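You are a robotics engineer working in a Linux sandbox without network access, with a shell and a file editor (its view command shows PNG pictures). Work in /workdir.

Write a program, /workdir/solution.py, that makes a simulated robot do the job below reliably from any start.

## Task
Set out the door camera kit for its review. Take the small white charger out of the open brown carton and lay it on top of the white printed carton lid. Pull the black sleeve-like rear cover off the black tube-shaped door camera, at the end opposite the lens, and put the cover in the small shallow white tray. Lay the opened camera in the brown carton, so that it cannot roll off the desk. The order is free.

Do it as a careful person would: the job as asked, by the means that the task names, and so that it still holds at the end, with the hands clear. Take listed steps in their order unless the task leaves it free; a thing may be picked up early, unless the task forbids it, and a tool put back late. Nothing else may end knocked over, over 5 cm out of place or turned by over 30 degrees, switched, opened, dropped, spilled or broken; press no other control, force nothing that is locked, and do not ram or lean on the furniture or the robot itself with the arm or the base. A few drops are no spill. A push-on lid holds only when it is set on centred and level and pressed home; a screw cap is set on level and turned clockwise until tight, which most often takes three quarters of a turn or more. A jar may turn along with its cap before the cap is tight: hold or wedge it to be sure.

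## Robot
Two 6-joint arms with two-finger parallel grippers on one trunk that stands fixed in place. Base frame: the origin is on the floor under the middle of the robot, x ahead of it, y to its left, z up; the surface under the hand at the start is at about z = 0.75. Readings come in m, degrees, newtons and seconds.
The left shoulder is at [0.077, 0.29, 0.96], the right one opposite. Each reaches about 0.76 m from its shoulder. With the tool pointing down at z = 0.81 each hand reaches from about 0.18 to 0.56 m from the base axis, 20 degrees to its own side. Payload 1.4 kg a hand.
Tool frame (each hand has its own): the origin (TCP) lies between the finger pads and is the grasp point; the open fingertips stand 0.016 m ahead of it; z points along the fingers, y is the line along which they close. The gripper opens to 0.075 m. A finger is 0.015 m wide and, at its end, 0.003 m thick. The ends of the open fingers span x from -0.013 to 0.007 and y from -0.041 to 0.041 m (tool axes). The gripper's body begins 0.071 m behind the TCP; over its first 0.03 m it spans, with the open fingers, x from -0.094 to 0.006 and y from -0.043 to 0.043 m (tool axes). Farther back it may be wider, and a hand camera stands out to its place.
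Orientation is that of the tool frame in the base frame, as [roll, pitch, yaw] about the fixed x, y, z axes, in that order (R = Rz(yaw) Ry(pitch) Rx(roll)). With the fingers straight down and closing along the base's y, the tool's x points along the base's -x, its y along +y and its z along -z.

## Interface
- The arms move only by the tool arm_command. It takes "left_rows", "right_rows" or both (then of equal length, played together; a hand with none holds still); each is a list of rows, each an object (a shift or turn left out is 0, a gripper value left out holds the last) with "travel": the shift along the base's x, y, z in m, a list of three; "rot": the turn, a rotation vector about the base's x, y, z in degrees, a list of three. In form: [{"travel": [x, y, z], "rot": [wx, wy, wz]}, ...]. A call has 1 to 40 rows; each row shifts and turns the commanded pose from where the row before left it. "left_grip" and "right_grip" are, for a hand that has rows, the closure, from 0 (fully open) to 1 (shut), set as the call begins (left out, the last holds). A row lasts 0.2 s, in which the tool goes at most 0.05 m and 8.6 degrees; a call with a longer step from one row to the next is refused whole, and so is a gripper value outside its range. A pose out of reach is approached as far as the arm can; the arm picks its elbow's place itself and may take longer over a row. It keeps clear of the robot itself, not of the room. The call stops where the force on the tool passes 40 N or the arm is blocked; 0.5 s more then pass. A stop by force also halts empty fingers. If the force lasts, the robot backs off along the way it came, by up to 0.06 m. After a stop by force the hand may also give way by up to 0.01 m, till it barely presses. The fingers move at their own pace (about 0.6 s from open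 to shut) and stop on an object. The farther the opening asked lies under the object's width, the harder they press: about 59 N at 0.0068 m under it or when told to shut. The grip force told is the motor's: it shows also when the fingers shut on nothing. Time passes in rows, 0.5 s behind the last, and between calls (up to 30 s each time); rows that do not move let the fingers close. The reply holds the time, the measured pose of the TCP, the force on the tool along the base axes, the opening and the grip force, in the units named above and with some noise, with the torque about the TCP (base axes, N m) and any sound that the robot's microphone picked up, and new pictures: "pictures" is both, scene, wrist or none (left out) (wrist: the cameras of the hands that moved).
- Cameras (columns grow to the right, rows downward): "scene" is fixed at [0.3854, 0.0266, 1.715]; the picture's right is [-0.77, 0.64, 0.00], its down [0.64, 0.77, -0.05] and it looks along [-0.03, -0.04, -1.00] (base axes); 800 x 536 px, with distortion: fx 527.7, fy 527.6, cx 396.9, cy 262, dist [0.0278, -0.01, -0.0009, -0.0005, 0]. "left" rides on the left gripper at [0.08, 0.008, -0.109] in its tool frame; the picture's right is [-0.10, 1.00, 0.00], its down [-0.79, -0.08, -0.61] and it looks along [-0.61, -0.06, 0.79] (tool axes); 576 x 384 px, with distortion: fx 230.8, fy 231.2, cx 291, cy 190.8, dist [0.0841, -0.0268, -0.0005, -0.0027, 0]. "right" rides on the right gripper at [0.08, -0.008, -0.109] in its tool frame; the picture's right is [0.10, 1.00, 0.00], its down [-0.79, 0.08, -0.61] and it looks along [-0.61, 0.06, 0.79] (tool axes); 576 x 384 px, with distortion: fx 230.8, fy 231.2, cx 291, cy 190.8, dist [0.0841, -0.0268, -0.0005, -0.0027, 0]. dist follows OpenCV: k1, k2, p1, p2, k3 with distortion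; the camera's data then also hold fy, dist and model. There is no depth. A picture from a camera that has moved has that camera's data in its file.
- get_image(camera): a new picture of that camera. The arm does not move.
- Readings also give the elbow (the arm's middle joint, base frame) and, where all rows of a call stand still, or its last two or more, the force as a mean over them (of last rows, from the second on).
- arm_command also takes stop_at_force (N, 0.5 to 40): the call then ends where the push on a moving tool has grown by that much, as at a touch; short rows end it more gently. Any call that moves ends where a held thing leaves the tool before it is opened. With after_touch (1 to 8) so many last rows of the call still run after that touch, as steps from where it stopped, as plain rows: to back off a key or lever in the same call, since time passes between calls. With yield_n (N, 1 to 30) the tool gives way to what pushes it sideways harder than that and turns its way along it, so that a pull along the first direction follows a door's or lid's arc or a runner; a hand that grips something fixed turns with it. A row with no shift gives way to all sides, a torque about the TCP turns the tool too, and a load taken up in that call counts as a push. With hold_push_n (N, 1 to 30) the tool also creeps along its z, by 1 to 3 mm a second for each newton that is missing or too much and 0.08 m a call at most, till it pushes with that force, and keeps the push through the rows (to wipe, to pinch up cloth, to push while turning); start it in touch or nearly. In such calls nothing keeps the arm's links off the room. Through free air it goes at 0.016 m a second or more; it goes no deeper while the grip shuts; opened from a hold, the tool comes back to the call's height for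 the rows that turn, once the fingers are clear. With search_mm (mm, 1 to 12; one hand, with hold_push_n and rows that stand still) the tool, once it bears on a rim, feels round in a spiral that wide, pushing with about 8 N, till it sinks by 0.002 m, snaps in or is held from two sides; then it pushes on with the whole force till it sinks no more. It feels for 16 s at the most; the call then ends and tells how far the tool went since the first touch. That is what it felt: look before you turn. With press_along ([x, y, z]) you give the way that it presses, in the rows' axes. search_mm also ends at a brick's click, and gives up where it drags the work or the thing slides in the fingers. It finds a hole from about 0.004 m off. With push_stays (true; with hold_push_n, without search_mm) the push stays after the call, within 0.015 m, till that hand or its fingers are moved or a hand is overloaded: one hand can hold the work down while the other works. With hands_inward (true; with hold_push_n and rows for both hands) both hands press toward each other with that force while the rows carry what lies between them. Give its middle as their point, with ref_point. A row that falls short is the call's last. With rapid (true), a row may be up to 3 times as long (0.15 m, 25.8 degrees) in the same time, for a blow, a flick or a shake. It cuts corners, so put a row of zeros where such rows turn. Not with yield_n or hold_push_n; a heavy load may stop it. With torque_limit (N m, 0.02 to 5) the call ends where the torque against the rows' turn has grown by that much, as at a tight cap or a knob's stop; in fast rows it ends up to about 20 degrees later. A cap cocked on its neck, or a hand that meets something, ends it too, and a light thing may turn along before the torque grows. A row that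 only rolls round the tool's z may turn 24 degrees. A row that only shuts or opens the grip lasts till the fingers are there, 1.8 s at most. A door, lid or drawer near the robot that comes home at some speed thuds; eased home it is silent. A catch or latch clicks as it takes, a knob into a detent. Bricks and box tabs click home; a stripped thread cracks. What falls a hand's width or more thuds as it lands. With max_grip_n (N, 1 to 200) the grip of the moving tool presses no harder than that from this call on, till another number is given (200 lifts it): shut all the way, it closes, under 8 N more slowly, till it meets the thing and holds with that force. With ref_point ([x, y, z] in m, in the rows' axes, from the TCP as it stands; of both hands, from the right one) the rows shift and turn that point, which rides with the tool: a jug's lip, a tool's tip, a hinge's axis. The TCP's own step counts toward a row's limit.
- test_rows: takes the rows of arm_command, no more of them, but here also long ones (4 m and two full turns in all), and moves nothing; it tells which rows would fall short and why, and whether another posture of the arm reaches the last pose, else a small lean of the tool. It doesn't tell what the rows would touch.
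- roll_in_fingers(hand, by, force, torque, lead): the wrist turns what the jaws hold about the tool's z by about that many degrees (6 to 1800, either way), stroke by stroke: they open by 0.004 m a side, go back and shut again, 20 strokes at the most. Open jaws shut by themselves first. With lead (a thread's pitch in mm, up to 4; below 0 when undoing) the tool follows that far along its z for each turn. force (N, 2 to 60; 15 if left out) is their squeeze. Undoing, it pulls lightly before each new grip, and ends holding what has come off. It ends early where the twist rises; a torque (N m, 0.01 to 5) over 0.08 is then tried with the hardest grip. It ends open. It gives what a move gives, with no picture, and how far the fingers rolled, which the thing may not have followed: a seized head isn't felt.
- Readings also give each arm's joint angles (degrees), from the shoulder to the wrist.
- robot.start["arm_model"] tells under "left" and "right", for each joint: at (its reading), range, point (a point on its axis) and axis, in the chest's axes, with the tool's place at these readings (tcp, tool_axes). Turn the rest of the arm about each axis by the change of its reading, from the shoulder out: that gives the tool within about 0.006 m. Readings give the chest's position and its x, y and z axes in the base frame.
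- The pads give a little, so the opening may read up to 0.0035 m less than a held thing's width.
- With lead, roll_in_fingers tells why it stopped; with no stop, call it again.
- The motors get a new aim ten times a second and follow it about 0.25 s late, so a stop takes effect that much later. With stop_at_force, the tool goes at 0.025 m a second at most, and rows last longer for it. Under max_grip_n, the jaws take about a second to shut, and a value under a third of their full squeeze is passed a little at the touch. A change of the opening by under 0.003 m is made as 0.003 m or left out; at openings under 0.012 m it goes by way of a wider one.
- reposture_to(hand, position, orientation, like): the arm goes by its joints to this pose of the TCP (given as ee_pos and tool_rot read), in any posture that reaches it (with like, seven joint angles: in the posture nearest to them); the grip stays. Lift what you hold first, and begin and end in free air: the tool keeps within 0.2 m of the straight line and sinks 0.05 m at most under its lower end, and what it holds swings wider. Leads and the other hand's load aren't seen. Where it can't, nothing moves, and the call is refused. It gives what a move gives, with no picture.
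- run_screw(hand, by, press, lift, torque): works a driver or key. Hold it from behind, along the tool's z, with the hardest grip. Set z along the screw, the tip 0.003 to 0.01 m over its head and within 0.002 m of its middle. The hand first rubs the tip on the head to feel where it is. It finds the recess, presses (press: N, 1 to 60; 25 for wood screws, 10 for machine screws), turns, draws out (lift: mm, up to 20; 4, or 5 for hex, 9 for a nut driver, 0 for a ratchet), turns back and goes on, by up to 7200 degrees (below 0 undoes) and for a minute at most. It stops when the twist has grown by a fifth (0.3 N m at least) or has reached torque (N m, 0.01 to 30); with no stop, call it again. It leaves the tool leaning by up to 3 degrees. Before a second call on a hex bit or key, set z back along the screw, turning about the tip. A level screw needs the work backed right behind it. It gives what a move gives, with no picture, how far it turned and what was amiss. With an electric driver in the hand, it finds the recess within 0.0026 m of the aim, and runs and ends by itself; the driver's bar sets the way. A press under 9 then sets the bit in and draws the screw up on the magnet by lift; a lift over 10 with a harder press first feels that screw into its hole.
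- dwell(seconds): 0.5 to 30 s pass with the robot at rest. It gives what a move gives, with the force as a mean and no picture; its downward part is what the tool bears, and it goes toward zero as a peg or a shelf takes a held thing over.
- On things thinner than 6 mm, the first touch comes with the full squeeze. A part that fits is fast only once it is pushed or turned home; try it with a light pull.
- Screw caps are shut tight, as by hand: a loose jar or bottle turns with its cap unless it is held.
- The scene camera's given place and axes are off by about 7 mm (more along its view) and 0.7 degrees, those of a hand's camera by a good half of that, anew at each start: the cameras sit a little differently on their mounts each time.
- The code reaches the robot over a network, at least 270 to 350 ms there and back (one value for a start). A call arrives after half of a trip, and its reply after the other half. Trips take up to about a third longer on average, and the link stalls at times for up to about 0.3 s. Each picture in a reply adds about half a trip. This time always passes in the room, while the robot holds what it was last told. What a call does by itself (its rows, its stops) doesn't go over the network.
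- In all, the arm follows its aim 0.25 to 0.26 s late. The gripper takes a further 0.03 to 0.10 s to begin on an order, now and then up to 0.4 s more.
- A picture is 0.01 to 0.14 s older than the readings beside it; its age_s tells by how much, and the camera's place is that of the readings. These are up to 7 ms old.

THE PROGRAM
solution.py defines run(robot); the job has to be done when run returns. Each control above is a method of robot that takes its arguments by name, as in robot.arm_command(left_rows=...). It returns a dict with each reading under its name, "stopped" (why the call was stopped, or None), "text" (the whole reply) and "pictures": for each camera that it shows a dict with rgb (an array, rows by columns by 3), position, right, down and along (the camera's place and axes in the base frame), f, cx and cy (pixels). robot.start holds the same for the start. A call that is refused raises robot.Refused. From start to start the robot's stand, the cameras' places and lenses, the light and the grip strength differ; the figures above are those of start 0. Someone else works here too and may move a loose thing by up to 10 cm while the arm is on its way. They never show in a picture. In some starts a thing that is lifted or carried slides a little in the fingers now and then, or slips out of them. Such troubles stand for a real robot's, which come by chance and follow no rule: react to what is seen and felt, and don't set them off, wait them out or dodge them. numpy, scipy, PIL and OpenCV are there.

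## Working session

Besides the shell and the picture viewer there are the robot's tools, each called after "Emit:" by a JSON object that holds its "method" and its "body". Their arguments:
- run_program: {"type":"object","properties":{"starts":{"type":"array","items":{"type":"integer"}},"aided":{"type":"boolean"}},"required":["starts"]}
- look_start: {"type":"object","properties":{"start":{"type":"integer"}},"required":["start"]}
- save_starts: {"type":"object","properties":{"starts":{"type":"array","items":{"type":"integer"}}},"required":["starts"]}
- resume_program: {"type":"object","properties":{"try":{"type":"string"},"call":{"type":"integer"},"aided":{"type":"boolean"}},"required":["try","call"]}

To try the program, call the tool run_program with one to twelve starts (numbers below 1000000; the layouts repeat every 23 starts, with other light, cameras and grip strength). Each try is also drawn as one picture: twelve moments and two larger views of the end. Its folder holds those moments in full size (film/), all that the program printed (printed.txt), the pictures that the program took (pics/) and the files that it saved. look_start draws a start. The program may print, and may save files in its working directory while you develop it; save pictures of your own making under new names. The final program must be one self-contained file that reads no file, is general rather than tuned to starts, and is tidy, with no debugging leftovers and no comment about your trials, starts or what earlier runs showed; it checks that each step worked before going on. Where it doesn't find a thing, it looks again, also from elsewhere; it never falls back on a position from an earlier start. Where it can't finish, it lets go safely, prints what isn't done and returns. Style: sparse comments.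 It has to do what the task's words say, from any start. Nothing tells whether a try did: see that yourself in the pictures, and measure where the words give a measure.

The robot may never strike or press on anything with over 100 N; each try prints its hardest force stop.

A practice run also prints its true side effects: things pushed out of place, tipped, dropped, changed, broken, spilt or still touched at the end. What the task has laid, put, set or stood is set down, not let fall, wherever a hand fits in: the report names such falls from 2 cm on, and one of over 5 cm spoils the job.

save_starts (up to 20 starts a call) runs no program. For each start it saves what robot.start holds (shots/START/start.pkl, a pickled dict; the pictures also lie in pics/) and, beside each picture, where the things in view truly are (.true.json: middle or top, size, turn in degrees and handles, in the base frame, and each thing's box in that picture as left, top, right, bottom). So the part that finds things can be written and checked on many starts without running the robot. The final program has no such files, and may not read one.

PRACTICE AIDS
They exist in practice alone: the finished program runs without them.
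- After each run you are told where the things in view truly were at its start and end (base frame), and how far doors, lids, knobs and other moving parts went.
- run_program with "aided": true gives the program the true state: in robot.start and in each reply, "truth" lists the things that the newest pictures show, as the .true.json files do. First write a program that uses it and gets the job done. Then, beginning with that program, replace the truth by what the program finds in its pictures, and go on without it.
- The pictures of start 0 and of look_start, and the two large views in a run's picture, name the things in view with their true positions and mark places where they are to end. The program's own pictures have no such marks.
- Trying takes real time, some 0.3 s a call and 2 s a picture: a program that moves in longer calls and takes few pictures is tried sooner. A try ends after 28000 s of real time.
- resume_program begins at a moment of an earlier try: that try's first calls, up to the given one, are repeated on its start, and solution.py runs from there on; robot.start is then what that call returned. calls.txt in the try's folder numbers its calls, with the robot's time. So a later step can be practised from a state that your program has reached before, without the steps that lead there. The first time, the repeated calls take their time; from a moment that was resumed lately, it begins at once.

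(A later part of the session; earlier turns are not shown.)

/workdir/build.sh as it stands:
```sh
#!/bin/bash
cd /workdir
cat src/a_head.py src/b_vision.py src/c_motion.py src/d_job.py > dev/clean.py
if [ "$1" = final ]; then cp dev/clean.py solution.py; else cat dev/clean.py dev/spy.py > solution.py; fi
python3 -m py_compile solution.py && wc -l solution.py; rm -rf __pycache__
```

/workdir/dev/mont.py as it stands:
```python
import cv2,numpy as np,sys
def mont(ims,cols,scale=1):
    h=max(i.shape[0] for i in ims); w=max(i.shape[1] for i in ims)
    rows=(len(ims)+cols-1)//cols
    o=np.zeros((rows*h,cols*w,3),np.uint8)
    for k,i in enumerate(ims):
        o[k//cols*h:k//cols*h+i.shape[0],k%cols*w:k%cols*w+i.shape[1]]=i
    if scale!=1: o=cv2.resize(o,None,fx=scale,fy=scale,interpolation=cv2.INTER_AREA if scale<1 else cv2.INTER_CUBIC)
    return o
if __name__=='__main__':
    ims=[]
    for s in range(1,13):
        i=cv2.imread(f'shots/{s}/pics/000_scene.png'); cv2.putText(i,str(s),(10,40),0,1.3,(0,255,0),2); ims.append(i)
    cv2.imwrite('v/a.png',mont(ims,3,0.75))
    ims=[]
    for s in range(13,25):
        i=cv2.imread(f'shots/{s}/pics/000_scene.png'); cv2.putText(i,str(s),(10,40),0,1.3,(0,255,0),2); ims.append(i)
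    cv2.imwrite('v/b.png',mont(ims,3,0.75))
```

```bash
cd /workdir && cat src/c_motion.py
```

```text
# ---------------------------------------------------------------- reach and room

JOINT_RANGE = np.array([[-148, 173], [-88, 118], [20, 175], [-88, 88], [2, 178], [-118, 118]])
FULL_OPENING = 0.075
PAD = np.array([-0.004, 0, 0.003])
GRIPPER = block(-0.094, 0.007, 0.09, -0.1, -0.06)
HAND_CAMERA = block(0.072, 0.104, 0.045, -0.135, -0.1)
FINGER_POINTS = np.array([(x, y, z) for z in np.arange(0.016, -0.06, -0.008)
                          for back, thick in [[np.interp(-z, [-s[0] for s in FINGER], [s[k] for s in FINGER]) for k in (1, 3)]]
                          for x in np.linspace(back, 0.007, 4) for y in (0, thick)])
TOO_HARD = 30


def hold(name, pose):
    """The place by which a thing is taken: the camera by its waist or, if it stands, by the lens ring."""
    return pose([{"charger": -0.016, "cover": 0}.get(name, -0.036 if standing(pose) else -0.018), 0, 0])


class Load:
    """A thing between the fingers, which centre it and turn it square to themselves."""

    def __init__(self, name, pose, hand_pose):
        grip = hand_pose.inv * pose
        axis = max((1, 2), key=lambda k: abs(grip.R[1, k]))
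        square = spin(np.cross(grip.R[:, axis] * np.sign(grip.R[1, axis]), [0, 1, 0]))
        self.name, self.source, self.grip = name, pose.p, Pose(grip.p * [1, 0, 1], square @ grip.R)
        self.width = {"charger": 0.0375 if axis == 1 else 0.0215, "cover": 0.030}.get(name, 0.030 if standing(pose) else 0.0235)

    @property
    def points(self):
        return self.grip(POINTS[self.name])

    @property
    def tilt(self):
        """How far the fingers lean toward the thing's rear end when it is level."""
        return math.degrees(math.atan2(self.grip.R[2, 0], -self.grip.R[0, 0]))


def shoulder(hand):
    return np.array([0.06, 0.3 * SIDE[hand], 0.96])


def bearing(hand, point):
    return heading_of(point - shoulder(hand))


def reach_margin(hand, pose):
    """Degrees left to the nearest joint limit in this pose of the tool; below 0 if out of reach."""
    upper, fore = 0.264, 0.2522
    wrist = pose([-0.044, 0, -0.1663]) - shoulder(hand)
    azimuth = heading_of(wrist)
    m = turn(-azimuth) @ pose.R
    pitch = math.atan2(-m[2, 2], m[0, 2])
    out = math.hypot(wrist[0], wrist[1]) - 0.02 - 0.074 * math.cos(pitch)
    high = wrist[2] + 0.074 * math.sin(pitch)
    c = (out * out + high * high - upper ** 2 - fore ** 2) / (2 * upper * fore)
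    if abs(c) >= 1:
        return -20 - 100 * (abs(c) - 1)
    bend = math.acos(c)
    lift = math.atan2(out, high) - math.atan2(fore * math.sin(bend), upper + fore * math.cos(bend))
    q = np.degrees([0, lift, bend, pitch - lift - bend, math.asin(np.clip(m[1, 2], -1, 1)),
                    math.atan2(m[1, 0], m[1, 1])]) + [-SIDE[hand] * azimuth, 0, 13.8, 76.2, 90, 0]
    return min((q - JOINT_RANGE[:, 0]).min(), (JOINT_RANGE[:, 1] - q).min())


def within_reach(hand, pose):
    """The pose, drawn in toward the shoulder where that brings it within reach."""
    inward = -turn(bearing(hand, pose.p))[:, 0]
    return next((pose + d * inward for d in np.arange(0, 0.1, 0.005) if reach_margin(hand, pose + d * inward) > 3), pose)


def hand_points(opening):
    return np.vstack([(FINGER_POINTS + [0, opening / 2, 0]) * [1, side, 1] for side in (-1, 1)] + [GRIPPER, HAND_CAMERA])


def obstacles(world, box=None):
    """Upright slabs (pose, half sizes, top) for the known things; the box to be reached into is hollow."""
    slabs = []
    for name, pose in world.items():
        frame = Pose(pose.p, turn(pose.heading))
        points = frame.inv(pose(POINTS[name]))
        low, high = points.min(0), points.max(0)
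        middle, (x, y, _), top = Pose(frame((low + high) / 2), frame.R), (high - low) / 2, pose.p[2] + high[2]
        if name == box != "lid":
            for side in (-1, 1):
                slabs.append((middle * Pose([side * (x + 0.008), 0, 0]), (0.01, y), top))
                slabs.append((middle * Pose([0, side * (y + 0.008), 0]), (x, 0.01), top))
        else:
            slabs.append((middle, (x, y), top))
    return slabs


def gaps(points, slabs):
    least = np.ones(len(points))
    for frame, half, top in slabs:
        beyond = np.c_[np.abs((points - frame.p) @ frame.R[:, :2]) - half, points[:, 2] - top]
        least = np.minimum(least, np.linalg.norm(np.maximum(beyond, 0), axis=1) + np.minimum(beyond.max(1), 0))
    return least


def strain(hand, pose, opening, slabs):
    """What speaks against a pose of the tool: joints near their limits, the hand near other things."""
    margin = min(reach_margin(hand, pose), reach_margin(hand, pose + 0.04 * UP))
    if margin < 0:
        return math.inf
    local = hand_points(opening)
    points = pose(local)
    room = np.minimum(gaps(points, slabs), points[:, 2] - DESK)
    lacking = (0.15 * np.linalg.norm(local, axis=1) - room).max()
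    return (max(0, 22 - margin) / 8) ** 2 + (max(0, lacking) / 0.004) ** 2 + np.clip(-room.min() / 0.001, 0, 5)


def cheapest(options, further_cost):
    """The best of (cost, option) pairs, with a further cost that is reckoned only where it matters."""
    best = (TOO_HARD, None)
    for cost, option in sorted(options, key=lambda o: o[0]):
        if cost >= best[0]:
            break
        best = min(best, (cost + further_cost(option), option), key=lambda o: o[0])
    return best


def viewpoint(hand, point, heading):
    """A pose from which the hand's camera sees a place on the desk well clear of the fingers."""
    options = []
    for tilt, roll in itertools.product(range(10, 50, 5), range(-20, 21, 5)):
        R = tool(heading, tilt, roll)
        pose = Pose([point[0], point[1], DESK + 0.02] - R @ [0.015, 0, 0.135], R)
        options.append(((tilt / 20) ** 2 + (roll / 12) ** 2 + (max(0, 16 - reach_margin(hand, pose)) / 6) ** 2, pose))
    return min(options, key=lambda o: o[0])[1]


def can_pull(hand, load):
    return hand == "left" and load.name == "camera" and 15 < load.tilt < 48


def set_down(hand, load, world, box, spot, heading, span):
    """Cost and pose of the tool for laying a load on a spot, its heading within a span of the given one."""
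    floor, options = floor_of(box, world), []
    slabs = obstacles(world, box)
    sides = [slab for slab in slabs if slab[2] > floor + 0.001]
    fair_lean = 6 if box == "carton" else 12 if "camera" in load.name else 24
    for swing, tilt, roll in itertools.product(range(-180, 180, 15), range(-12, 61, 4), (0, -8, 8, -16, 16, -26, 26)):
        if abs(wrap(heading + swing - bearing(hand, spot))) < 115:
            R = tool(heading + swing, tilt, roll)
            axis = R @ load.grip.R[:, 0]
            lean = math.degrees(math.asin(min(1, abs(axis[2])))) / fair_lean
            off = abs(wrap(heading_of(axis) - heading))
            off = off if load.name == "camera" else min(off, 180 - off)
            options.append((lean ** 2 + (off / span) ** 2 + (roll / (12 if load.name == "charger" else 20)) ** 2, R))

    def placed(R):
        # A leaning thing tips back from its lower end when it is let go.
        axis, lengthwise = R @ load.grip.R[:, 0], POINTS[load.name][:, 0]
        thing = resting(load.name, spot - 0.022 * axis[2] * axis, R @ load.grip.R, floor)
        return thing * Pose([-(lengthwise.min() + lengthwise.max()) / 2, 0, 0]) * load.grip.inv

    def further_cost(R):
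        pose = placed(R)
        cost = strain(hand, pose, load.width + 0.01, slabs)
        return cost if cost > TOO_HARD else cost + (max(0, 0.008 - gaps(pose(load.points), sides).min()) / 0.003) ** 2

    cost, R = cheapest(options, further_cost)
    if R is None:
        return cost, None
    pose = placed(R)
    return cost, pose + (floor - pose(load.points)[:, 2].min()) * UP


def set_down_in_goal(hand, load, world):
    box = GOALS[load.name]
    span = {"carton": 15, "tray": 40, "lid": 100}[box]
    return set_down(hand, load, world, box, world[box].p, world[box].heading, span)


def set_down_on_desk(hand, load, world):
    """Lays a load on the bare desk between the boxes, turned for the hand that takes it next."""
    corners = np.array([load.source, *(world[box].p for box in BOXES if box in world)])
    shares = np.array(list(itertools.product(range(6), repeat=len(corners)))[1:])
    spots = np.unique(np.round(shares @ corners / shares.sum(1, keepdims=True) / 0.025) * [0.025, 0.025, 0], axis=0) + DESK * UP
    reach = np.max([np.linalg.norm(spots - shoulder(each), axis=1) for each in HANDS], 0)
    crowding = np.maximum(0, 0.075 - gaps(spots, obstacles(world)))
    taker = "right" if load.name == "cover" else "left"
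    for spot in spots[np.argsort(reach + 4 * crowding)[:10]]:
        _, pose = set_down(hand, load, world, None, spot, bearing(taker, spot), 50)
        if pose:
            return pose
    return None


def choose_grasp(hand, name, world):
    """Cost and (pose of the tool, opening) of the best grasp, with an eye to where the thing goes next."""
    pose, others = world[name], {other: at for other, at in world.items() if other != name}
    slabs = obstacles(others, box_under(pose.p, world))
    floor = pose(POINTS[name])[:, 2].min()
    if name == "charger":
        headings = heading_of(min(pose.R.T[1:], key=lambda axis: abs(axis[2]))) + np.array([-90, 90])
    else:
        headings = np.arange(0, 360, 30) if standing(pose) else pose.heading + np.array([0, 180])
    options = []
    for heading, tilt, roll, room in itertools.product(headings, range(-10, 51, 5), (0, -6, 6, -13, 13, -22, 22), (0.03, 0.018)):
        if abs(wrap(heading - bearing(hand, pose.p))) < 120:
            R = tool(heading, tilt, roll)
            grasp = Pose(hold(name, pose) - R @ PAD, R)
            opening = Load(name, pose, grasp).width + room
            rise = max(0, floor + 0.004 - grasp(hand_points(opening)[:-16])[:, 2].min())
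            wish = (tilt - (-5 if standing(pose) else 30)) / 9 if "camera" in name else tilt / 30
            cost = wish ** 2 + (rise / 0.006) ** 2 + (roll / (8 if name == "charger" else 18)) ** 2 + 3 * (room < 0.03)
            cost += strain(hand, grasp + rise * UP, opening, slabs)
            options.append((cost, (grasp + rise * UP, opening)))
    onward = {}

    def further_cost(option):
        load = Load(name, pose, option[0])
        key = round(load.tilt)
        if key not in onward:
            if can_pull(hand, load):
                load.name, others_left = "opened camera", {box: others[box] for box in BOXES}
            else:
                others_left = others
            onward[key] = set_down_in_goal(hand, load, others_left)[0] if load.name in GOALS else TOO_HARD
        return min(onward[key], 15)

    return cheapest(options, further_cost)


# ---------------------------------------------------------------- the arms

CARRYING_HEIGHT = DESK + 0.085
PASSING_HEIGHT = DESK + 0.12


class Arms:
    def __init__(self, robot):
        self.robot, self.reading = robot, robot.start
        self.aim = {hand: self.pose(hand) for hand in HANDS}
        self.held = {}
        self.mount_error = {hand: self.calibrate(hand) for hand in HANDS}

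    def pose(self, hand):
        R = Rotation.from_euler("xyz", self.reading[hand + "_tool_rot"], degrees=True).as_matrix()
        return Pose(self.reading[hand + "_ee_pos"], R)

    def opening(self, hand):
        return self.reading[hand + "_opening"]

    def calibrate(self, hand):
        """How far from their given place the hand's camera sees the fingertips."""
        pose, view = self.pose(hand), View(self.reading["pictures"][hand])
        share, seen = fit(view, fingertips(self.opening(hand)), pose, [0.006] * 3 + [0.01] * 3, 0.012)
        return pose.inv(seen.p) if share > 0.5 else np.zeros(3)

    def view(self, camera):
        if camera == "scene":
            return View(self.robot.get_image(camera="scene")["pictures"]["scene"])
        self.play({camera: [self.aim[camera]]}, pictures="wrist")
        pose = self.pose(camera)
        view = View(self.reading["pictures"][camera], -pose.R @ self.mount_error[camera])
        for part in [*fingers(self.opening(camera)), GRIPPER * [1, 1.5, 1]]:
            view.hide(pose(part))
        if camera in self.held:
            load = self.held[camera]
            view.hide(pose(load.grip(np.vstack(SHAPES[load.name]))), 5)
        return view

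    def play(self, paths, **options):
        """Runs lists of poses, one row each, and checks that nothing was met or lost."""
        count = max(map(len, paths.values()))
        for first in range(0, count, 40):
            rows = {hand + "_rows": [] for hand in paths}
            for (hand, path), k in itertools.product(paths.items(), range(first, min(count, first + 40))):
                pose, before = path[min(k, len(path) - 1)], self.aim[hand]
                rows[hand + "_rows"].append({"travel": (pose.p - before.p).tolist(),
                                             "rot": angle_between(pose.R, before.R).tolist()})
                self.aim[hand] = pose
            try:
                self.reading = self.robot.arm_command(**rows, **options)
                stopped = self.reading["stopped"]
            except self.robot.Refused as refusal:
                stopped = str(refusal)
            for hand in paths:
                if stopped or f"{hand} hand out of reach" in self.reading["text"]:
                    self.aim[hand] = self.pose(hand)
            lost = [hand for hand in self.held if self.opening(hand) < 0.012]
            if lost:
                raise Retry(" and ".join(f"the {self.held.pop(hand).name} slipped out" for hand in lost))
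            if stopped:
                raise Retry(f"the arm was stopped: {stopped}")

    @staticmethod
    def line(start, goal, step=0.015):
        twist = angle_between(goal.R, start.R)
        count = max(1, math.ceil(norm(goal.p - start.p) / step), math.ceil(norm(twist) / 8.2))
        return [Pose(start.p + t * (goal.p - start.p), spin(np.radians(t * twist)) @ start.R)
                for t in np.arange(1, count + 1) / count]

    def raised(self, hand, pose):
        points, height = hand_points(self.opening(hand)), PASSING_HEIGHT
        if hand in self.held:
            points, height = np.vstack([points, self.held[hand].points]), CARRYING_HEIGHT
        return pose + max(0, height - pose(points)[:, 2].min()) * UP

    def route(self, hand, goal):
        """Up, across and down, turning the tool the way round that the wrist allows."""
        def angles(pose):
            h, roll, dip = Rotation.from_matrix(pose.R * [-1, 1, -1]).as_euler("ZXY", degrees=True)
            return np.array([bearing(hand, pose.p) + wrap(h - bearing(hand, pose.p)), -dip, roll])

        start = self.aim[hand]
        a, b = angles(start), angles(goal)
        count = max(1, math.ceil(norm(goal.p - start.p) / 0.03), math.ceil(np.abs(b - a).sum() / 8))
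        across_top = [within_reach(hand, self.raised(hand, Pose(start.p + t * (goal.p - start.p), tool(*(a + t * (b - a))))))
                      for t in np.linspace(0, 1, count + 1)]
        path = self.line(start, across_top[0])
        for pose in [*across_top, across_top[-1]]:
            path += self.line(path[-1], pose, 0.04)
        return path + self.line(path[-1], within_reach(hand, goal))

    def travel(self, hand, goal, opening=None):
        options = {} if opening is None else {hand + "_grip": max(0, 1 - opening / FULL_OPENING)}
        for _ in range(2):
            path = self.route(hand, goal)
            self.play({hand: path}, **options)
            if norm(self.pose(hand).p - path[-1].p) < 0.025:
                return
            self.aim[hand] = self.pose(hand)
        raise Retry(f"the {hand} hand did not get where it was sent")

    def shift(self, hand, by, step=0.015):
        self.play({hand: self.line(self.aim[hand], self.aim[hand] + by, step)})

    def settle(self, hand, goal, tries=1):
        """Corrects the aim until the soft joints have brought the tool to the goal; returns what is left."""
        for _ in range(tries):
            now, aim = self.pose(hand), self.aim[hand]
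            if norm(goal.p - now.p) < 0.002 and norm(angle_between(goal.R, now.R)) < 2 or norm(aim.p - now.p) > 0.035:
                break
            self.play({hand: self.line(aim, Pose(aim.p + goal.p - now.p, goal.R @ now.R.T @ aim.R), 0.008)})
        return norm(goal.p - self.pose(hand).p)

    def sink(self, hand, goal):
        """Lowers open fingers to a goal; tells whether nothing was in their way."""
        self.settle(hand, goal + 0.01 * UP)
        return self.settle(hand, goal) < 0.014 and self.settle(hand, goal, tries=2) < 0.008

    def jaws(self, hand, opening):
        self.play({hand: [self.aim[hand]] * 3}, **{hand + "_grip": max(0, 1 - opening / FULL_OPENING)})

    def grip(self, hand, load):
        """Shuts the fingers, and keeps them shut only on something as wide as the load."""
        before = self.opening(hand)
        self.jaws(hand, 0)
        width = self.opening(hand)
        if abs(width - load.width) > 0.0032:
            self.jaws(hand, before)
            raise Retry(f"the fingers shut to {width * 1000:.0f} mm, which is not the {load.name}")
        self.held[hand] = load

    def release(self, hand):
        self.jaws(hand, self.held.pop(hand).width + 0.012)

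    def stand_by(self, *hands):
        """Takes empty hands out of the scene camera's way, and loaded ones back over the desk."""
        paths = {}
        for hand in hands or HANDS:
            if hand in self.held:
                goal = Pose([0.40, -0.25 if hand == "right" else 0.06, 0.86], tool(-40 * SIDE[hand], 35))
            else:
                goal = Pose([0.24, 0.50 * SIDE[hand], 0.98], tool(45 * SIDE[hand], 10))
            if norm(self.pose(hand).p - goal.p) > 0.035:
                paths[hand] = self.route(hand, goal)
        if paths:
            self.play(paths)
```

```bash
cd /workdir && cat src/d_job.py; cat dev/spy.py dev/inject.py dev/resume.py; ls runs
```

```text
# ---------------------------------------------------------------- the job

MIDDLE = np.array([0.5, 0.0, DESK])
LOOKOUTS = [np.array([x, y, DESK]) for x, y in ((0.45, 0), (0.55, 0.2), (0.6, -0.15), (0.33, -0.18), (0.35, 0.18), (0.45, -0.35))]
PULLING_POSE = Pose([0.46, -0.06, 0.85], turn(-100, 18, -14))
NEEDS = {"charger": ("lid",), "camera": ("carton", "tray"), "opened camera": ("carton",), "cover": ("tray",)}


class Job:
    def __init__(self, robot):
        self.arms = Arms(robot)
        self.world = {}
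        self.things = ["charger", "camera"]
        self.tries = dict.fromkeys(NEEDS, 0)
        self.ruled_out = {name: [] for name in SHAPES}
        self.bare_lid = None

    def undone(self):
        return [name for name in self.things
                if name not in self.world or box_under(self.world[name].p, self.world) != GOALS.get(name, "")]

    # ---- looking

    def note(self, name, pose):
        """Takes down a new place; what lies in a box has gone along with it."""
        if name in BOXES and name in self.world:
            old = self.world[name]
            if name != "lid" and abs(wrap(pose.heading - old.heading)) > 90:
                pose = Pose(pose.p, turn(180) @ pose.R)
            for thing in self.things:
                if thing in self.world and within(self.world[thing].p, name, old):
                    self.world[thing] = pose * old.inv * self.world[thing]
        self.world[name] = pose

    def find(self, view, name, centre, radius):
        """Looks where a thing was last, then farther round a centre."""
        world, pose = self.world, None
        taken = [] if name in BOXES else [world[other].p for other in self.things if other != name and other in world]
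        if name in world:
            pose = search(view, name, world, world[name].p, 0.04, self.ruled_out[name] + taken)
        if not pose and name == "charger" and self.bare_lid and "lid" in world:
            pose = lying_on_lid(view, world["lid"], self.bare_lid)
        return pose or search(view, name, world, centre, radius, self.ruled_out[name] + taken)

    def inspect(self, hand, name, centre, heading=None):
        """Looks for a thing from above with a hand's camera, again if it has moved; tells whether it is found."""
        self.arms.stand_by(OTHER[hand])
        for _ in range(3):
            self.arms.travel(hand, viewpoint(hand, centre, bearing(hand, centre) if heading is None else heading))
            view, wrist = self.arms.view(hand), Pose(self.arms.pose(hand).p)
            boxes = [box for box in BOXES if box != name and box in self.world
                     and gaps(centre[None], obstacles({box: self.world[box]})) < 0.06]
            for each in [*boxes, name]:
                pose = self.find(view, each, centre, 0.15)
                if pose and each in BOXES:
                    # Boxes stand level, so their seeming lean is that of the soft wrist.
                    level = wrist * Pose([0, 0, 0], turn(pose.heading) @ pose.R.T) * wrist.inv
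                    view.camera, pose = level * view.camera, level * pose
                if pose:
                    self.note(each, pose)
            if not pose or norm((pose.p - centre)[:2]) < 0.04:
                return bool(pose)
            centre = pose.p
        return False

    def confirm(self, hand, name, heading=None):
        place = self.world[name].p
        if not self.inspect(hand, name, place, heading):
            self.ruled_out[name].append(place)
            del self.world[name]
            raise Retry(f"the {name} is not where it was thought to be")

    def survey(self, names):
        """Finds things with the scene camera, and those that it misses with the hands' cameras."""
        self.arms.stand_by()
        view = self.arms.view("scene")
        for name in names:
            pose = self.find(view, name, MIDDLE, 0.45)
            if pose:
                self.note(name, pose)
            elif not self.hunt(name):
                print(f"The {name} is nowhere to be seen.")
                self.world.pop(name, None)
                self.ruled_out[name].clear()
            if pose and name == "lid" and not self.bare_lid:
                self.bare_lid = lid_top(view, pose)

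    def hunt(self, name):
        hands = [hand for hand in HANDS if hand not in self.arms.held] or HANDS
        spots = [self.world[name].p, *LOOKOUTS] if name in self.world else LOOKOUTS
        return any(self.inspect(min(hands, key=lambda hand: norm(spot - shoulder(hand))), name, spot) for spot in spots)

    def follow(self, hand, name, grasp, radius):
        """Looks at the thing about to be taken, and moves the grasp along with it."""
        old, box = self.world[name], box_under(self.world[name].p, self.world)
        new = track(self.arms.view(hand), edges(name, box, self.world.get(box)), old, radius)
        if not new or not alike(new, old, 0.05, 12):
            raise Retry(f"the {name} does not lie under the hand as expected")
        self.world[name] = new
        return Pose(hold(name, new), turn(angle_between(new.R, old.R)[2])) * (grasp - hold(name, old))

    # ---- handling

    def plan_grasp(self, name):
        """Looks at a thing from several sides until two looks agree; returns the hand, its pose and its opening."""
        for swing in (0, 40, -40):
            choices = {hand: choose_grasp(hand, name, self.world) for hand in HANDS}
            hand, known = min(HANDS, key=lambda hand: choices[hand][0]), self.world[name]
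            _, choice = choices[hand]
            self.confirm(hand, name, facing(choice[0]) if choice and not swing else bearing(hand, known.p) + swing)
            _, choice = choose_grasp(hand, name, self.world)
            if choice and (swing < 0 or alike(known, self.world[name], 0.04, 20)):
                return hand, *choice
        raise Retry(f"the hands cannot get at the {name}")

    def pick(self, name):
        arms = self.arms
        hand, grasp, opening = self.plan_grasp(name)
        arms.travel(hand, grasp + 0.055 * UP, opening)
        for height, radius in ((0.055, 0.035), (0.022, 0.012)):
            arms.settle(hand, grasp + height * UP)
            grasp = self.follow(hand, name, grasp, radius)
        if not arms.sink(hand, grasp):
            arms.play({hand: arms.line(arms.aim[hand], grasp + 0.022 * UP)})
            arms.jaws(hand, Load(name, self.world[name], grasp).width + 0.007)
            if not arms.sink(hand, grasp):
                raise Retry(f"the fingers did not get round the {name}")
        arms.grip(hand, Load(name, self.world[name], Pose(arms.pose(hand).p, grasp.R)))
        del self.world[name]

    def take_cover(self):
        """Holds the camera out and grips its cover from behind; returns the cover's pose."""
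        arms, camera = self.arms, self.arms.held["left"]
        arms.travel("left", PULLING_POSE * camera.grip.inv)
        arms.settle("left", PULLING_POSE * camera.grip.inv)
        cover = arms.pose("left") * camera.grip * Pose([COVER_AT, 0, 0])
        grip, back = Pose([0.009, 0, -0.002], tool(180, 98 - camera.tilt)), cover.R[:, 0]
        arms.travel("right", cover * grip + 0.055 * back, 0.064)
        try:
            for gap, radius in ((0.055, 0.064), (0.025, 0.02)):
                arms.settle("right", cover * grip + gap * back)
                seen = track(arms.view("right"), rear_end, cover, radius)
                if not seen:
                    raise Retry("the cover is not in sight")
                cover = cover + seen([0.018, 0, 0]) - cover([0.018, 0, 0])
            arms.settle("right", cover * grip + 0.01 * back)
            arms.settle("right", cover * grip, tries=2)
            arms.grip("right", Load("cover", cover, arms.pose("right")))
        except Retry:
            arms.shift("right", 0.06 * back)
            raise
        return cover

    def pull_cover(self):
        arms, held, camera = self.arms, self.arms.held, self.arms.held["left"]
        cover = self.take_cover()
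        back, before = cover.R[:, 0], arms.pose("right").p - arms.pose("left").p
        try:
            arms.shift("right", 0.085 * back, 0.005)
        except Retry as trouble:
            print(f"While pulling, {trouble}.")
        drawn = (arms.pose("right").p - arms.pose("left").p - before) @ back
        if "pop" in arms.reading.get("heard", "") or len(held) == 2 and drawn > 0.03:
            camera.name = "opened camera"
            self.things[1:] = ["opened camera", "cover"]
            return
        if list(held) == ["right"]:
            held["right"].name, held["right"].grip = "camera", held["right"].grip * Pose([-COVER_AT, 0, 0])
        else:
            held.pop("right", None)
            arms.jaws("right", 0.064)
            arms.shift("right", 0.06 * back)
        raise Retry("the cover did not come off")

    def hover(self, hand, pose):
        self.arms.stand_by(OTHER[hand])
        self.arms.travel(hand, pose + 0.055 * UP)
        self.arms.settle(hand, pose + 0.055 * UP)

    def line_up(self, hand, box):
        """Brings a load over its box; returns the tool's pose for laying it, or None if this hand cannot."""
        load = self.arms.held[hand]
        _, pose = set_down_in_goal(hand, load, self.world)
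        for _ in range(2):
            self.confirm(hand, box, pose and facing(pose))
            _, pose = set_down_in_goal(hand, load, self.world)
            if not pose:
                break
            self.hover(hand, pose)
            seen = track(self.arms.view(hand), edges(box), self.world[box], 0.03)
            if seen:
                return pose + seen.p - self.world[box].p
        return pose

    def lay(self, hand, pose):
        """Lowers a load until it bears, and lets go."""
        arms, load = self.arms, self.arms.held[hand]
        for height in (0.055, 0.025, 0.01, -0.003, -0.009, -0.015):
            arms.settle(hand, pose + height * UP)
            above = arms.pose(hand).p[2] - pose.p[2]
            if height < 0 and above > height + 0.003:
                break
        if above > 0.02:
            raise Retry(f"the {load.name} did not come down")
        arms.release(hand)
        thing = pose * load.grip
        self.world[load.name] = resting(load.name, thing.p, turn(thing.heading), pose(load.points)[:, 2].min())

    def put_down(self, hand, box):
        """Lays a load in a box, or on the desk where this hand cannot, and sees that it lies there."""
        load, pose = self.arms.held[hand], None
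        if box and box not in self.world:
            self.survey([box])
        if box in self.world:
            pose = self.line_up(hand, box)
        if not pose:
            pose = set_down_on_desk(hand, load, self.world)
            if not pose:
                raise Retry(f"there is no room for the {load.name}")
            self.hover(hand, pose)
        self.lay(hand, pose)
        self.confirm(hand, load.name, facing(pose))

    def step(self):
        """Does what the desk calls for next; tells whether there was anything to do."""
        if self.arms.held:
            hand = min(self.arms.held)
            load = self.arms.held[hand]
            if can_pull(hand, load):
                self.pull_cover()
            else:
                self.put_down(hand, GOALS.get(load.name))
            return True
        self.survey([*BOXES, *self.things])
        names = [name for name in self.undone() if self.tries[name] < 12]
        if not names:
            return False
        name = min(names, key=lambda name: self.tries[name] // 3)
        missing = [each for each in (name, *NEEDS[name]) if each not in self.world]
        self.tries[name] += 3 if missing else 1
        if missing:
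            raise Retry(f"the {missing[0]} was not found")
        self.pick(name)
        return True

    def finish(self):
        """Sets down whatever is still held, clears the hands and tells what is not done."""
        for hand in sorted(self.arms.held):
            with contextlib.suppress(Retry):
                self.put_down(hand, None)
        with contextlib.suppress(Retry):
            self.arms.stand_by()
        for name in self.undone():
            print("Not done:", f"the {name} is not in or on the {GOALS[name]}." if name in GOALS else "the camera is not opened.")


def run(robot):
    job = Job(robot)
    for _ in range(60):
        try:
            if not job.step():
                break
        except Retry as trouble:
            print(f"Looking again: {trouble}.")
    job.finish()


# ======== dev logging
import pickle, inspect as _inspect, time as _time, traceback as _tb
LOG = []
def _tag():
    out = []
    for f in _inspect.stack(0)[2:]:
        if f.function in ('pick','put_down','pull_cover','lay','survey','hunt','inspect','follow','confirm','take_cover','stand_by','grip','line_up','sink','plan_grasp','release','settle','travel','shift','view','finish'):
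            L = f.frame.f_locals
            out.append(f.function + (':' + L['name'] if f.function in ('pick','inspect','hunt') else ':' + L['load'].name if f.function=='put_down' and 'load' in L else ''))
    return '/'.join(out[::-1])
class Spy:
    def __init__(s, robot):
        s.r = robot; s.start = robot.start; s.Refused = robot.Refused
        LOG.append(dict(tag='start', call='start', kw={}, r=dict(robot.start), notes=[]))
    def __getattr__(s, k):
        def f(**kw):
            r = getattr(s.r, k)(**kw)
            r2 = {a: b for a, b in r.items() if a != 'text'}
            r2['heard'] = r.get('heard','') + ' '.join(l[:150] for l in r['text'].split('\n') if ' hand ' in l[:12])
            LOG.append(dict(tag=_tag(), call=k, kw={a: b for a, b in kw.items() if 'rows' not in a}, r=r2, notes=[], aim={h: (JOB[0].arms.aim[h].p, JOB[0].arms.aim[h].R) for h in HANDS}))
            return {a: b for a, b in r.items() if a != 'truth'}
        return f
JOB = []
_ji = Job.__init__
def _init(self, robot): JOB.append(self); _ji(self, robot)
Job.__init__ = _init
def _p(p): return None if p is None else (p.p, p.R)
_bf = best_fit
def best_fit(view, name, world, rough, spread):
    q, p = _bf(view, name, world, rough, spread)
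    LOG[-1]['notes'].append(dict(kind='fit', name=name, score=q, pose=_p(p), cam=_p(view.camera), world={k: _p(v) for k, v in world.items()})); return q, p
_tr = track
def track(view, model, pose, radius):
    global fit
    f0 = fit; rec = []
    def f(*a): r = f0(*a); rec.append(r); return r
    fit = f
    try: p = _tr(view, model, pose, radius)
    finally: fit = f0
    q, b = max(rec, key=lambda r: r[0])
    pts = model(b, view.camera.p, 0.003)[0]
    LOG[-1]['notes'].append(dict(kind='track', score=q, pose=_p(b), prior=_p(pose), cam=_p(view.camera), pts=pts)); return p
_ll = lying_on_lid
def lying_on_lid(view, pose, bare):
    p = _ll(view, pose, bare); LOG[-1]['notes'].append(dict(kind='onlid', score=float(p is not None), pose=_p(p), lid=_p(pose), cam=_p(view.camera))); return p
_run = run
_print = print
def print(*a):
    _print(f'[{len(LOG)-1}]', *a); LOG[-1]['notes'].append(dict(kind='print', text=' '.join(map(str, a))))
def run(robot):
    t = _time.process_time()
    try: _run(Spy(robot))
    except Exception: _print(_tb.format_exc()[-900:])
    _print(f'calls {len(LOG)} cpu {_time.process_time()-t:.0f}')
    pickle.dump(LOG, open('log.pkl', 'wb'))


# ======== dev fault injection
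class Faulty:
    def __init__(s, robot):
        s.r = robot; s.start = robot.start; s.Refused = robot.Refused
        s.rng = np.random.default_rng(int(abs(robot.start['left_ee_pos'][0]) * 1e4 + abs(robot.start['right_ee_pos'][2]) * 1e7) + SEED)
        s.left = dict(DROPS)
    def __getattr__(s, k): return getattr(s.r, k)
    def arm_command(s, **kw):
        held = JOB[0].arms.held
        for h in HANDS:
            rows = kw.get(h + '_rows', [])
            if h in held and len(rows) >= 6 and s.left.get(held[h].name, 0) and len(kw) == 1 and 'shift' not in _tag() and s.rng.random() < CHANCE:
                s.left[held[h].name] -= 1
                k = int(s.rng.integers(3, len(rows) - 1))
                r = s.r.arm_command(**{h + '_rows': rows[:k]})
                if r['stopped']: return r
                s.r.arm_command(**{h + '_rows': rows[k:k + 3], h + '_grip': 1 - (r[h + '_opening'] + 0.0035) / 0.075})
                r = s.r.arm_command(**{h + '_rows': [{}] * 3, h + '_grip': 1})
                return {**r, 'stopped': f'injected at row {k}'}
        return s.r.arm_command(**kw)
_run2 = run
def run(robot): _run2(Faulty(robot))


# ======== dev resume
_run3 = run
def run(robot):
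    class R:
        Refused = robot.Refused
        def __getattr__(s, k): return getattr(robot, k)
    r = R(); r.start = robot.arm_command(left_rows=[{}], right_rows=[{}], pictures='both')
    init = Job.__init__
    def i2(self, rb): init(self, rb); self.things = list(THINGS); self.tries['charger'] = 99
    Job.__init__ = i2
    sv = Job.survey
    Job.survey = lambda self, names: sv(self, [n for n in names if n != 'charger'])
    _run3(r)
003_start0
004_start0
005_start1
006_start10
006_start12
006_start19
006_start2
006_start24
006_start3
006_start4
006_start5
006_start6
006_start7
007_start0
007_start1
008_start1
008_start11
008_start13
008_start2
008_start3
008_start7
008_start8
008_start9
009_start101
009_start2345
009_start314159
009_start40417
009_start500009
009_start650123
009_start77777
009_start999331
010_start0
011_start0
012_start14
012_start15
012_start16
012_start3
013_start15
013_start17
013_start18
013_start20
013_start21
013_start22
014_start15
015_start15
016_start15
```

```bash
cd /workdir && cat dev/lv.py && python3 dev/lv.py 016_start15 1 25 | head -60; cat runs/016_start15/printed.txt; ls runs/016_start15
```

```text
"""lv.py RUN [from to] : text trace + montage of pictures with fits"""
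from vis import *
from mont import mont
import sys,pickle
np.set_printoptions(precision=3,suppress=True,linewidth=200)
def P(t): return None if t is None else Pose(*t)
def overlay(l,c,k,scale=1):
    pic=l['r']['pictures'][c]; v=View(pic)
    im=np.ascontiguousarray((255*(pic['rgb'][:,:,::-1]/255.)**.65).astype(np.uint8)); im=cv2.resize(im,None,fx=2,fy=2,interpolation=cv2.INTER_CUBIC)
    for n in l['notes']:
        if n['kind']=='print' or n['pose'] is None: continue
        v.camera=P(n['cam']); p=P(n['pose'])
        if n['kind']=='fit':
            w={a:P(b) for a,b in n['world'].items()}; b=None if n['name'] in BOXES else box_under(p.p,w)
            pts=edges(n['name'],b,w.get(b))(p,v.camera.p,0.004)[0]
        elif n['kind']=='track': pts=n['pts']
        else: pts=p.p[None]
        q=v.project(pts)*2+.5
        for u in q:
            if np.abs(u).max()<5000: cv2.circle(im,(int(u[0]*16),int(u[1]*16)),22,(0,255,0),-1,cv2.LINE_AA,4)
        cv2.putText(im,f"{n['score']:.2f}",(int(q[:,0].max()),int(q[:,1].mean())),0,0.9,(0,0,255),2)
    if c=='scene': im=im[230:1000,0:1152]
    im=cv2.resize(im,(576,384),interpolation=cv2.INTER_AREA)
    cv2.putText(im,f"{k} {l['tag'].replace('look_closely','lc')[:46]}",(5,372),0,0.6,(0,255,255),2)
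    return im
if __name__=='__main__':
    log=pickle.load(open(f'runs/{sys.argv[1]}/log.pkl','rb'))
    a,b=(int(sys.argv[2]),int(sys.argv[3])) if len(sys.argv)>3 else (1,9999)
    verbose='-v' in sys.argv; ims=[]
    for k,l in list(enumerate(log))[a:b]:
        r=l['r']; T={t['name']:t for t in r.get('truth',[])}; w=true_world(T); s=''
        for n in l['notes']:
            if n['kind']=='print': s+=' !!'+n['text']; continue
            s+=f" |{n.get('name',n['kind'])[:6]} {n['score']:.2f}"
            nm=n.get('name') or ('cover' if 'pull' in l['tag'] else 'charger' if n['kind']=='onlid' else GOALS[l['tag'].split('/')[0][9:]] if 'line_up' in l['tag'] else l['tag'].split('/')[0].split(':')[-1])
            if n['pose'] is not None and nm in w: s+=' d'+str(np.round((n['pose'][0]-w[nm].p)*1000).astype(int)).replace('  ',' ')+f' h{wrap(P(n["pose"]).heading-w[nm].heading):.0f}'
            elif n['pose'] is not None: s+=' '+str(n['pose'][0])
        if verbose and 'left_ee_pos' in r:
            for h in HANDS:
                if norm(l['aim'][h][0]-log[k-1].get('aim',l['aim'])[h][0])>1e-6 or h+'_grip' in l['kw']: s=f" {h[0]}{np.array(r[h+'_ee_pos'])} lag{np.round((r[h+'_ee_pos']-l['aim'][h][0])*1000).astype(int)} o{r[h+'_opening']*1000:.1f} F{np.round(r[h+'_wrist_force']).astype(int)}"+s
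        s+=' '+(r.get('stopped') or '')+' '+r.get('heard','')
        if s.strip(): print(k,l['tag'].replace('look_closely','lc').replace('put_down','pd'),s)
        for c in r.get('pictures',{}): ims.append(overlay(l,c,k))
    if ims:
        cols=min(len(ims),3 if len(ims)<=9 else 4 if len(ims)<=16 else 5); cv2.imwrite('v/a.png',mont(ims,cols,min(1,1900/576/cols)))
2 survey/view  |carton 0.84 d[ 10 -11 -6] h0 |lid 0.96 d[ 7 -12  4] h-0 |tray 0.96 [ 0.626 -0.037  0.764] |camera 0.78 [0.407 0.121 0.756]  
4 pick:camera/plan_grasp/confirm/inspect:camera/view  |camera 0.81 d[ 2 -2 -9] h0  
7 pick:camera/follow/view  |track 0.72 d[ 1 -2 -3] h1  
9 pick:camera/follow/view  |track 0.76 d[ 0 -1 -2] h1  
18 pull_cover/take_cover/view  |track 0.86 d[-1 8 -2] h-167  
20 pull_cover/take_cover/view  |track 0.90 d[-1 5 0] h-176  
24 pull_cover/shift   pop
[53] Not done: the charger is not in or on the lid.
calls 54 cpu 18
calls.txt
film
film.png
log.pkl
pics
printed.txt
solution.py
```

```bash
cd /workdir && ./build.sh
```

```text
1244 solution.py
```

Emit:
{"method": "run_program", "body": {"starts": [23,25,26,27], "aided": true}}

```text
start 23: the program ran to its end; ended at 222 s after 78 calls; force stops 0; side effects: none; picture: runs/017_start23/film.png
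truly, at the start (base frame, m): usb charger middle [0.539, 0.111, 0.779], turned -135.0 degrees; carton lid middle [0.29, -0.106, 0.761], turned -135.0 degrees; door camera middle [0.467, -0.018, 0.767], turned 131.0 degrees; camera carton middle [0.551, 0.1, 0.775], turned -135.0 degrees; fisheye lens middle [0.437, -0.047, 0.765], turned -19.0 degrees; focus ring middle [0.444, -0.04, 0.765], turned to 60.0 degrees (shut 0.0, open 120.0); camera antenna middle [0.441, -0.026, 0.757], turned to 0.9 degrees (shut 0.0, open 90.0); rear cover middle [0.485, -0.001, 0.769], turned 131.0 degrees; parts tray middle [0.587, -0.134, 0.755], turned -135.0 degrees; usb cable middle [0.651, -0.251, 0.755]; power bank middle [0.294, -0.514, 0.761], turned -65.0 degrees; twist tie middle [0.659, -0.251, 0.756]
truly, at the end (base frame, m): usb charger middle [0.287, -0.108, 0.783], turned 149.0 degrees; carton lid middle [0.291, -0.108, 0.761], turned -135.0 degrees; door camera middle [0.557, 0.109, 0.769], turned 132.0 degrees; camera carton middle [0.548, 0.102, 0.775], turned -136.0 degrees; power bank button middle [0.277, -0.537, 0.773], slid to -0.0 (shut 0.0, open 0.002); power bank middle [0.294, -0.514, 0.761], turned -65.0 degrees; mains switch middle [0.301, -0.731, 0.795], turned to -11.0 degrees (shut -11.0, open 11.0); pen middle [0.142, -0.764, 0.755], turned -115.0 degrees; caution sign middle [0.569, -0.56, 0.81], turned 179.0 degrees; back leaf middle [0.568, -0.59, 0.81], turned to 28.0 degrees (shut 0.0, open 28.0); stubby screwdriver middle [0.191, -0.856, 0.766], turned -25.0 degrees
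truly, parts that move: focus ring turns from 0 (shut) to 120 (open) degrees: 60 at the start, 58.6 to 60 on the way, 58.7 at the end; camera antenna turns from 0 (shut) to 90 (open) degrees: 0.9 at the start, 0.2 to 1.2 on the way, 0.9 at the end; power bank button slides from 0 (shut) to 2 (open) mm: -0 at the start, -0 to -0 on the way, -0 at the end; back leaf turns from 0 (shut) to 28 (open) degrees: 28 at the start, 28 to 28 on the way, 28 at the end; left mouse button turns from 0 (shut) to 2 (open) degrees: -0 at the start, -0 to -0 on the way, -0 at the end; scroll wheel turns from 0 (shut) to 360 (open) degrees: -0 at the start, -0 to -0 on the way, -0 at the end; right mouse button turns from 0 (shut) to 2 (open) degrees: -0 at the start, -0 to -0 on the way, -0 at the end; down arrow key slides from 0 (shut) to 2 (open) mm: -0 at the start, -0 to -0 on the way, -0 at the end
calls 79 cpu 52

start 25: the program ran to its end; ended at 189 s after 79 calls; force stops 0; side effects: none; picture: runs/017_start25/film.png
truly, at the start (base frame, m): usb charger middle [0.575, 0.217, 0.779], turned -135.0 degrees; carton lid middle [0.325, 0.0, 0.761], turned -135.0 degrees; door camera middle [0.503, 0.088, 0.767], turned 131.0 degrees; camera carton middle [0.586, 0.206, 0.775], turned -135.0 degrees; fisheye lens middle [0.472, 0.059, 0.765], turned -19.0 degrees; focus ring middle [0.48, 0.066, 0.765], turned to 60.0 degrees (shut 0.0, open 120.0); camera antenna middle [0.477, 0.08, 0.757], turned to 0.9 degrees (shut 0.0, open 90.0); rear cover middle [0.521, 0.105, 0.769], turned 131.0 degrees; power bank middle [0.329, -0.408, 0.761], turned -65.0 degrees; power bank button middle [0.312, -0.431, 0.773], slid to -0.0 (shut 0.0, open 0.002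); parts tray middle [0.622, -0.028, 0.755], turned -135.0 degrees
truly, at the end (base frame, m): usb charger middle [0.322, -0.007, 0.783], turned 150.0 degrees; carton lid middle [0.324, -0.002, 0.761], turned -135.0 degrees; door camera middle [0.603, 0.22, 0.769], turned 127.0 degrees; camera carton middle [0.586, 0.206, 0.775], turned -135.0 degrees; power bank button middle [0.312, -0.431, 0.773], slid to -0.0 (shut 0.0, open 0.002); mains switch middle [0.336, -0.625, 0.795], turned to -11.0 degrees (shut -11.0, open 11.0); power bank middle [0.329, -0.408, 0.761], turned -65.0 degrees; pen middle [0.177, -0.658, 0.755], turned -115.0 degrees; stubby screwdriver middle [0.226, -0.75, 0.766], turned -25.0 degrees; usb stick middle [0.318, -0.813, 0.754], turned -105.0 degrees; back leaf middle [0.604, -0.484, 0.81], turned to 28.0 degrees (shut 0.0, open 28.0); caution sign middle [0.604, -0.454, 0.81], turned 179.0 degrees
truly, parts that move: focus ring turns from 0 (shut) to 120 (open) degrees: 60 at the start, 60 to 60 on the way, 60 at the end; camera antenna turns from 0 (shut) to 90 (open) degrees: 0.9 at the start, 0.9 to 1.6 on the way, 0.9 at the end; power bank button slides from 0 (shut) to 2 (open) mm: -0 at the start, -0 to -0 on the way, -0 at the end; back leaf turns from 0 (shut) to 28 (open) degrees: 28 at the start, 28 to 28 on the way, 28 at the end; left mouse button turns from 0 (shut) to 2 (open) degrees: -0 at the start, -0 to -0 on the way, -0 at the end; right mouse button turns from 0 (shut) to 2 (open) degrees: -0 at the start, -0 to -0 on the way, -0 at the end; down arrow key slides from 0 (shut) to 2 (open) mm: -0 at the start, -0 to -0 on the way, -0 at the end; left arrow key slides from 0 (shut) to 2 (open) mm: -0 at the start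, -0 to -0 on the way, -0 at the end
calls 80 cpu 19

start 26: the program ran to its end; ended at 209 s after 79 calls; force stops 0; side effects: none; picture: runs/017_start26/film.png
truly, at the start (base frame, m): usb charger middle [0.539, 0.111, 0.779], turned -135.0 degrees; carton lid middle [0.29, -0.106, 0.761], turned -135.0 degrees; door camera middle [0.467, -0.018, 0.767], turned 131.0 degrees; camera carton middle [0.551, 0.1, 0.775], turned -135.0 degrees; fisheye lens middle [0.437, -0.047, 0.765], turned -19.0 degrees; focus ring middle [0.444, -0.04, 0.765], turned to 60.0 degrees (shut 0.0, open 120.0); camera antenna middle [0.441, -0.026, 0.757], turned to 0.9 degrees (shut 0.0, open 90.0); rear cover middle [0.485, -0.002, 0.769], turned 131.0 degrees; parts tray middle [0.587, -0.134, 0.755], turned -135.0 degrees; usb cable middle [0.651, -0.251, 0.755]; twist tie middle [0.659, -0.252, 0.756]; power bank middle [0.294, -0.514, 0.761], turned -65.0 degrees
truly, at the end (base frame, m): usb charger middle [0.285, -0.116, 0.783], turned 133.0 degrees; carton lid middle [0.29, -0.108, 0.761], turned -135.0 degrees; door camera middle [0.567, 0.096, 0.769], turned 133.0 degrees; camera carton middle [0.551, 0.098, 0.775], turned -134.0 degrees; power bank button middle [0.277, -0.537, 0.773], slid to -0.0 (shut 0.0, open 0.002); power bank middle [0.294, -0.514, 0.761], turned -65.0 degrees; mains switch middle [0.301, -0.731, 0.795], turned to -11.0 degrees (shut -11.0, open 11.0); caution sign middle [0.569, -0.56, 0.81], turned 179.0 degrees; pen middle [0.141, -0.764, 0.755], turned -115.0 degrees; back leaf middle [0.568, -0.59, 0.81], turned to 28.0 degrees (shut 0.0, open 28.0); stubby screwdriver middle [0.191, -0.856, 0.766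], turned -25.0 degrees
truly, parts that move: focus ring turns from 0 (shut) to 120 (open) degrees: 60 at the start, 58.3 to 60 on the way, 58.3 at the end; camera antenna turns from 0 (shut) to 90 (open) degrees: 0.9 at the start, 0.2 to 0.9 on the way, 0.9 at the end; back leaf turns from 0 (shut) to 28 (open) degrees: 28 at the start, 28 to 28 on the way, 28 at the end; power bank button slides from 0 (shut) to 2 (open) mm: -0 at the start, -0 to -0 on the way, -0 at the end; left mouse button turns from 0 (shut) to 2 (open) degrees: -0 at the start, -0 to -0 on the way, -0 at the end; scroll wheel turns from 0 (shut) to 360 (open) degrees: -0 at the start, -0 to -0 on the way, -0 at the end; right mouse button turns from 0 (shut) to 2 (open) degrees: -0 at the start, -0 to -0 on the way, -0 at the end; down arrow key slides from 0 (shut) to 2 (open) mm: -0 at the start, -0 to -0 on the way, -0 at the end
calls 80 cpu 47

start 27: the program ran to its end; ended at 183 s after 80 calls; force stops 0; side effects: none; picture: runs/017_start27/film.png
truly, at the start (base frame, m): usb charger middle [0.539, 0.182, 0.779], turned -135.0 degrees; carton lid middle [0.29, -0.035, 0.761], turned -135.0 degrees; door camera middle [0.467, 0.052, 0.767], turned 131.0 degrees; camera carton middle [0.551, 0.171, 0.775], turned -135.0 degrees; rear cover middle [0.485, 0.069, 0.769], turned 131.0 degrees; camera antenna middle [0.441, 0.045, 0.757], turned to 0.9 degrees (shut 0.0, open 90.0); focus ring middle [0.444, 0.03, 0.765], turned to 60.0 degrees (shut 0.0, open 120.0); fisheye lens middle [0.437, 0.023, 0.765], turned -19.0 degrees; parts tray middle [0.587, -0.064, 0.755], turned -135.0 degrees; power bank middle [0.294, -0.443, 0.761], turned -65.0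 degrees
truly, at the end (base frame, m): usb charger middle [0.288, -0.039, 0.783], turned 135.0 degrees; carton lid middle [0.291, -0.038, 0.761], turned -135.0 degrees; door camera middle [0.561, 0.176, 0.769], turned 128.0 degrees; camera carton middle [0.549, 0.172, 0.775], turned -135.0 degrees; power bank button middle [0.277, -0.467, 0.773], slid to -0.0 (shut 0.0, open 0.002); power bank middle [0.294, -0.443, 0.761], turned -65.0 degrees; mains switch middle [0.301, -0.66, 0.795], turned to -11.0 degrees (shut -11.0, open 11.0); pen middle [0.141, -0.693, 0.755], turned -115.0 degrees; stubby screwdriver middle [0.191, -0.785, 0.766], turned -25.0 degrees; caution sign middle [0.569, -0.489, 0.81], turned 179.0 degrees; back leaf middle [0.568, -0.519, 0.81], turned to 28.0 degrees (shut 0.0, open 28.0); usb stick middle [0.283, -0.849, 0.754], turned -105.0 degrees
truly, parts that move: camera antenna turns from 0 (shut) to 90 (open) degrees: 0.9 at the start, 0.6 to 0.9 on the way, 0.9 at the end; focus ring turns from 0 (shut) to 120 (open) degrees: 60 at the start, 59.5 to 60 on the way, 59.5 at the end; power bank button slides from 0 (shut) to 2 (open) mm: -0 at the start, -0 to -0 on the way, -0 at the end; back leaf turns from 0 (shut) to 28 (open) degrees: 28 at the start, 28 to 28 on the way, 28 at the end; left mouse button turns from 0 (shut) to 2 (open) degrees: -0 at the start, -0 to -0 on the way, -0 at the end; scroll wheel turns from 0 (shut) to 360 (open) degrees: -0 at the start, -0 to -0 on the way, -0 at the end; right mouse button turns from 0 (shut) to 2 (open) degrees: -0 at the start, -0 to -0 on the way, -0 at the end; left arrow key slides from 0 (shut) to 2 (open) mm: -0 at the start, -0 to -0 on the way, -0 at the end
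calls 81 cpu 19
```

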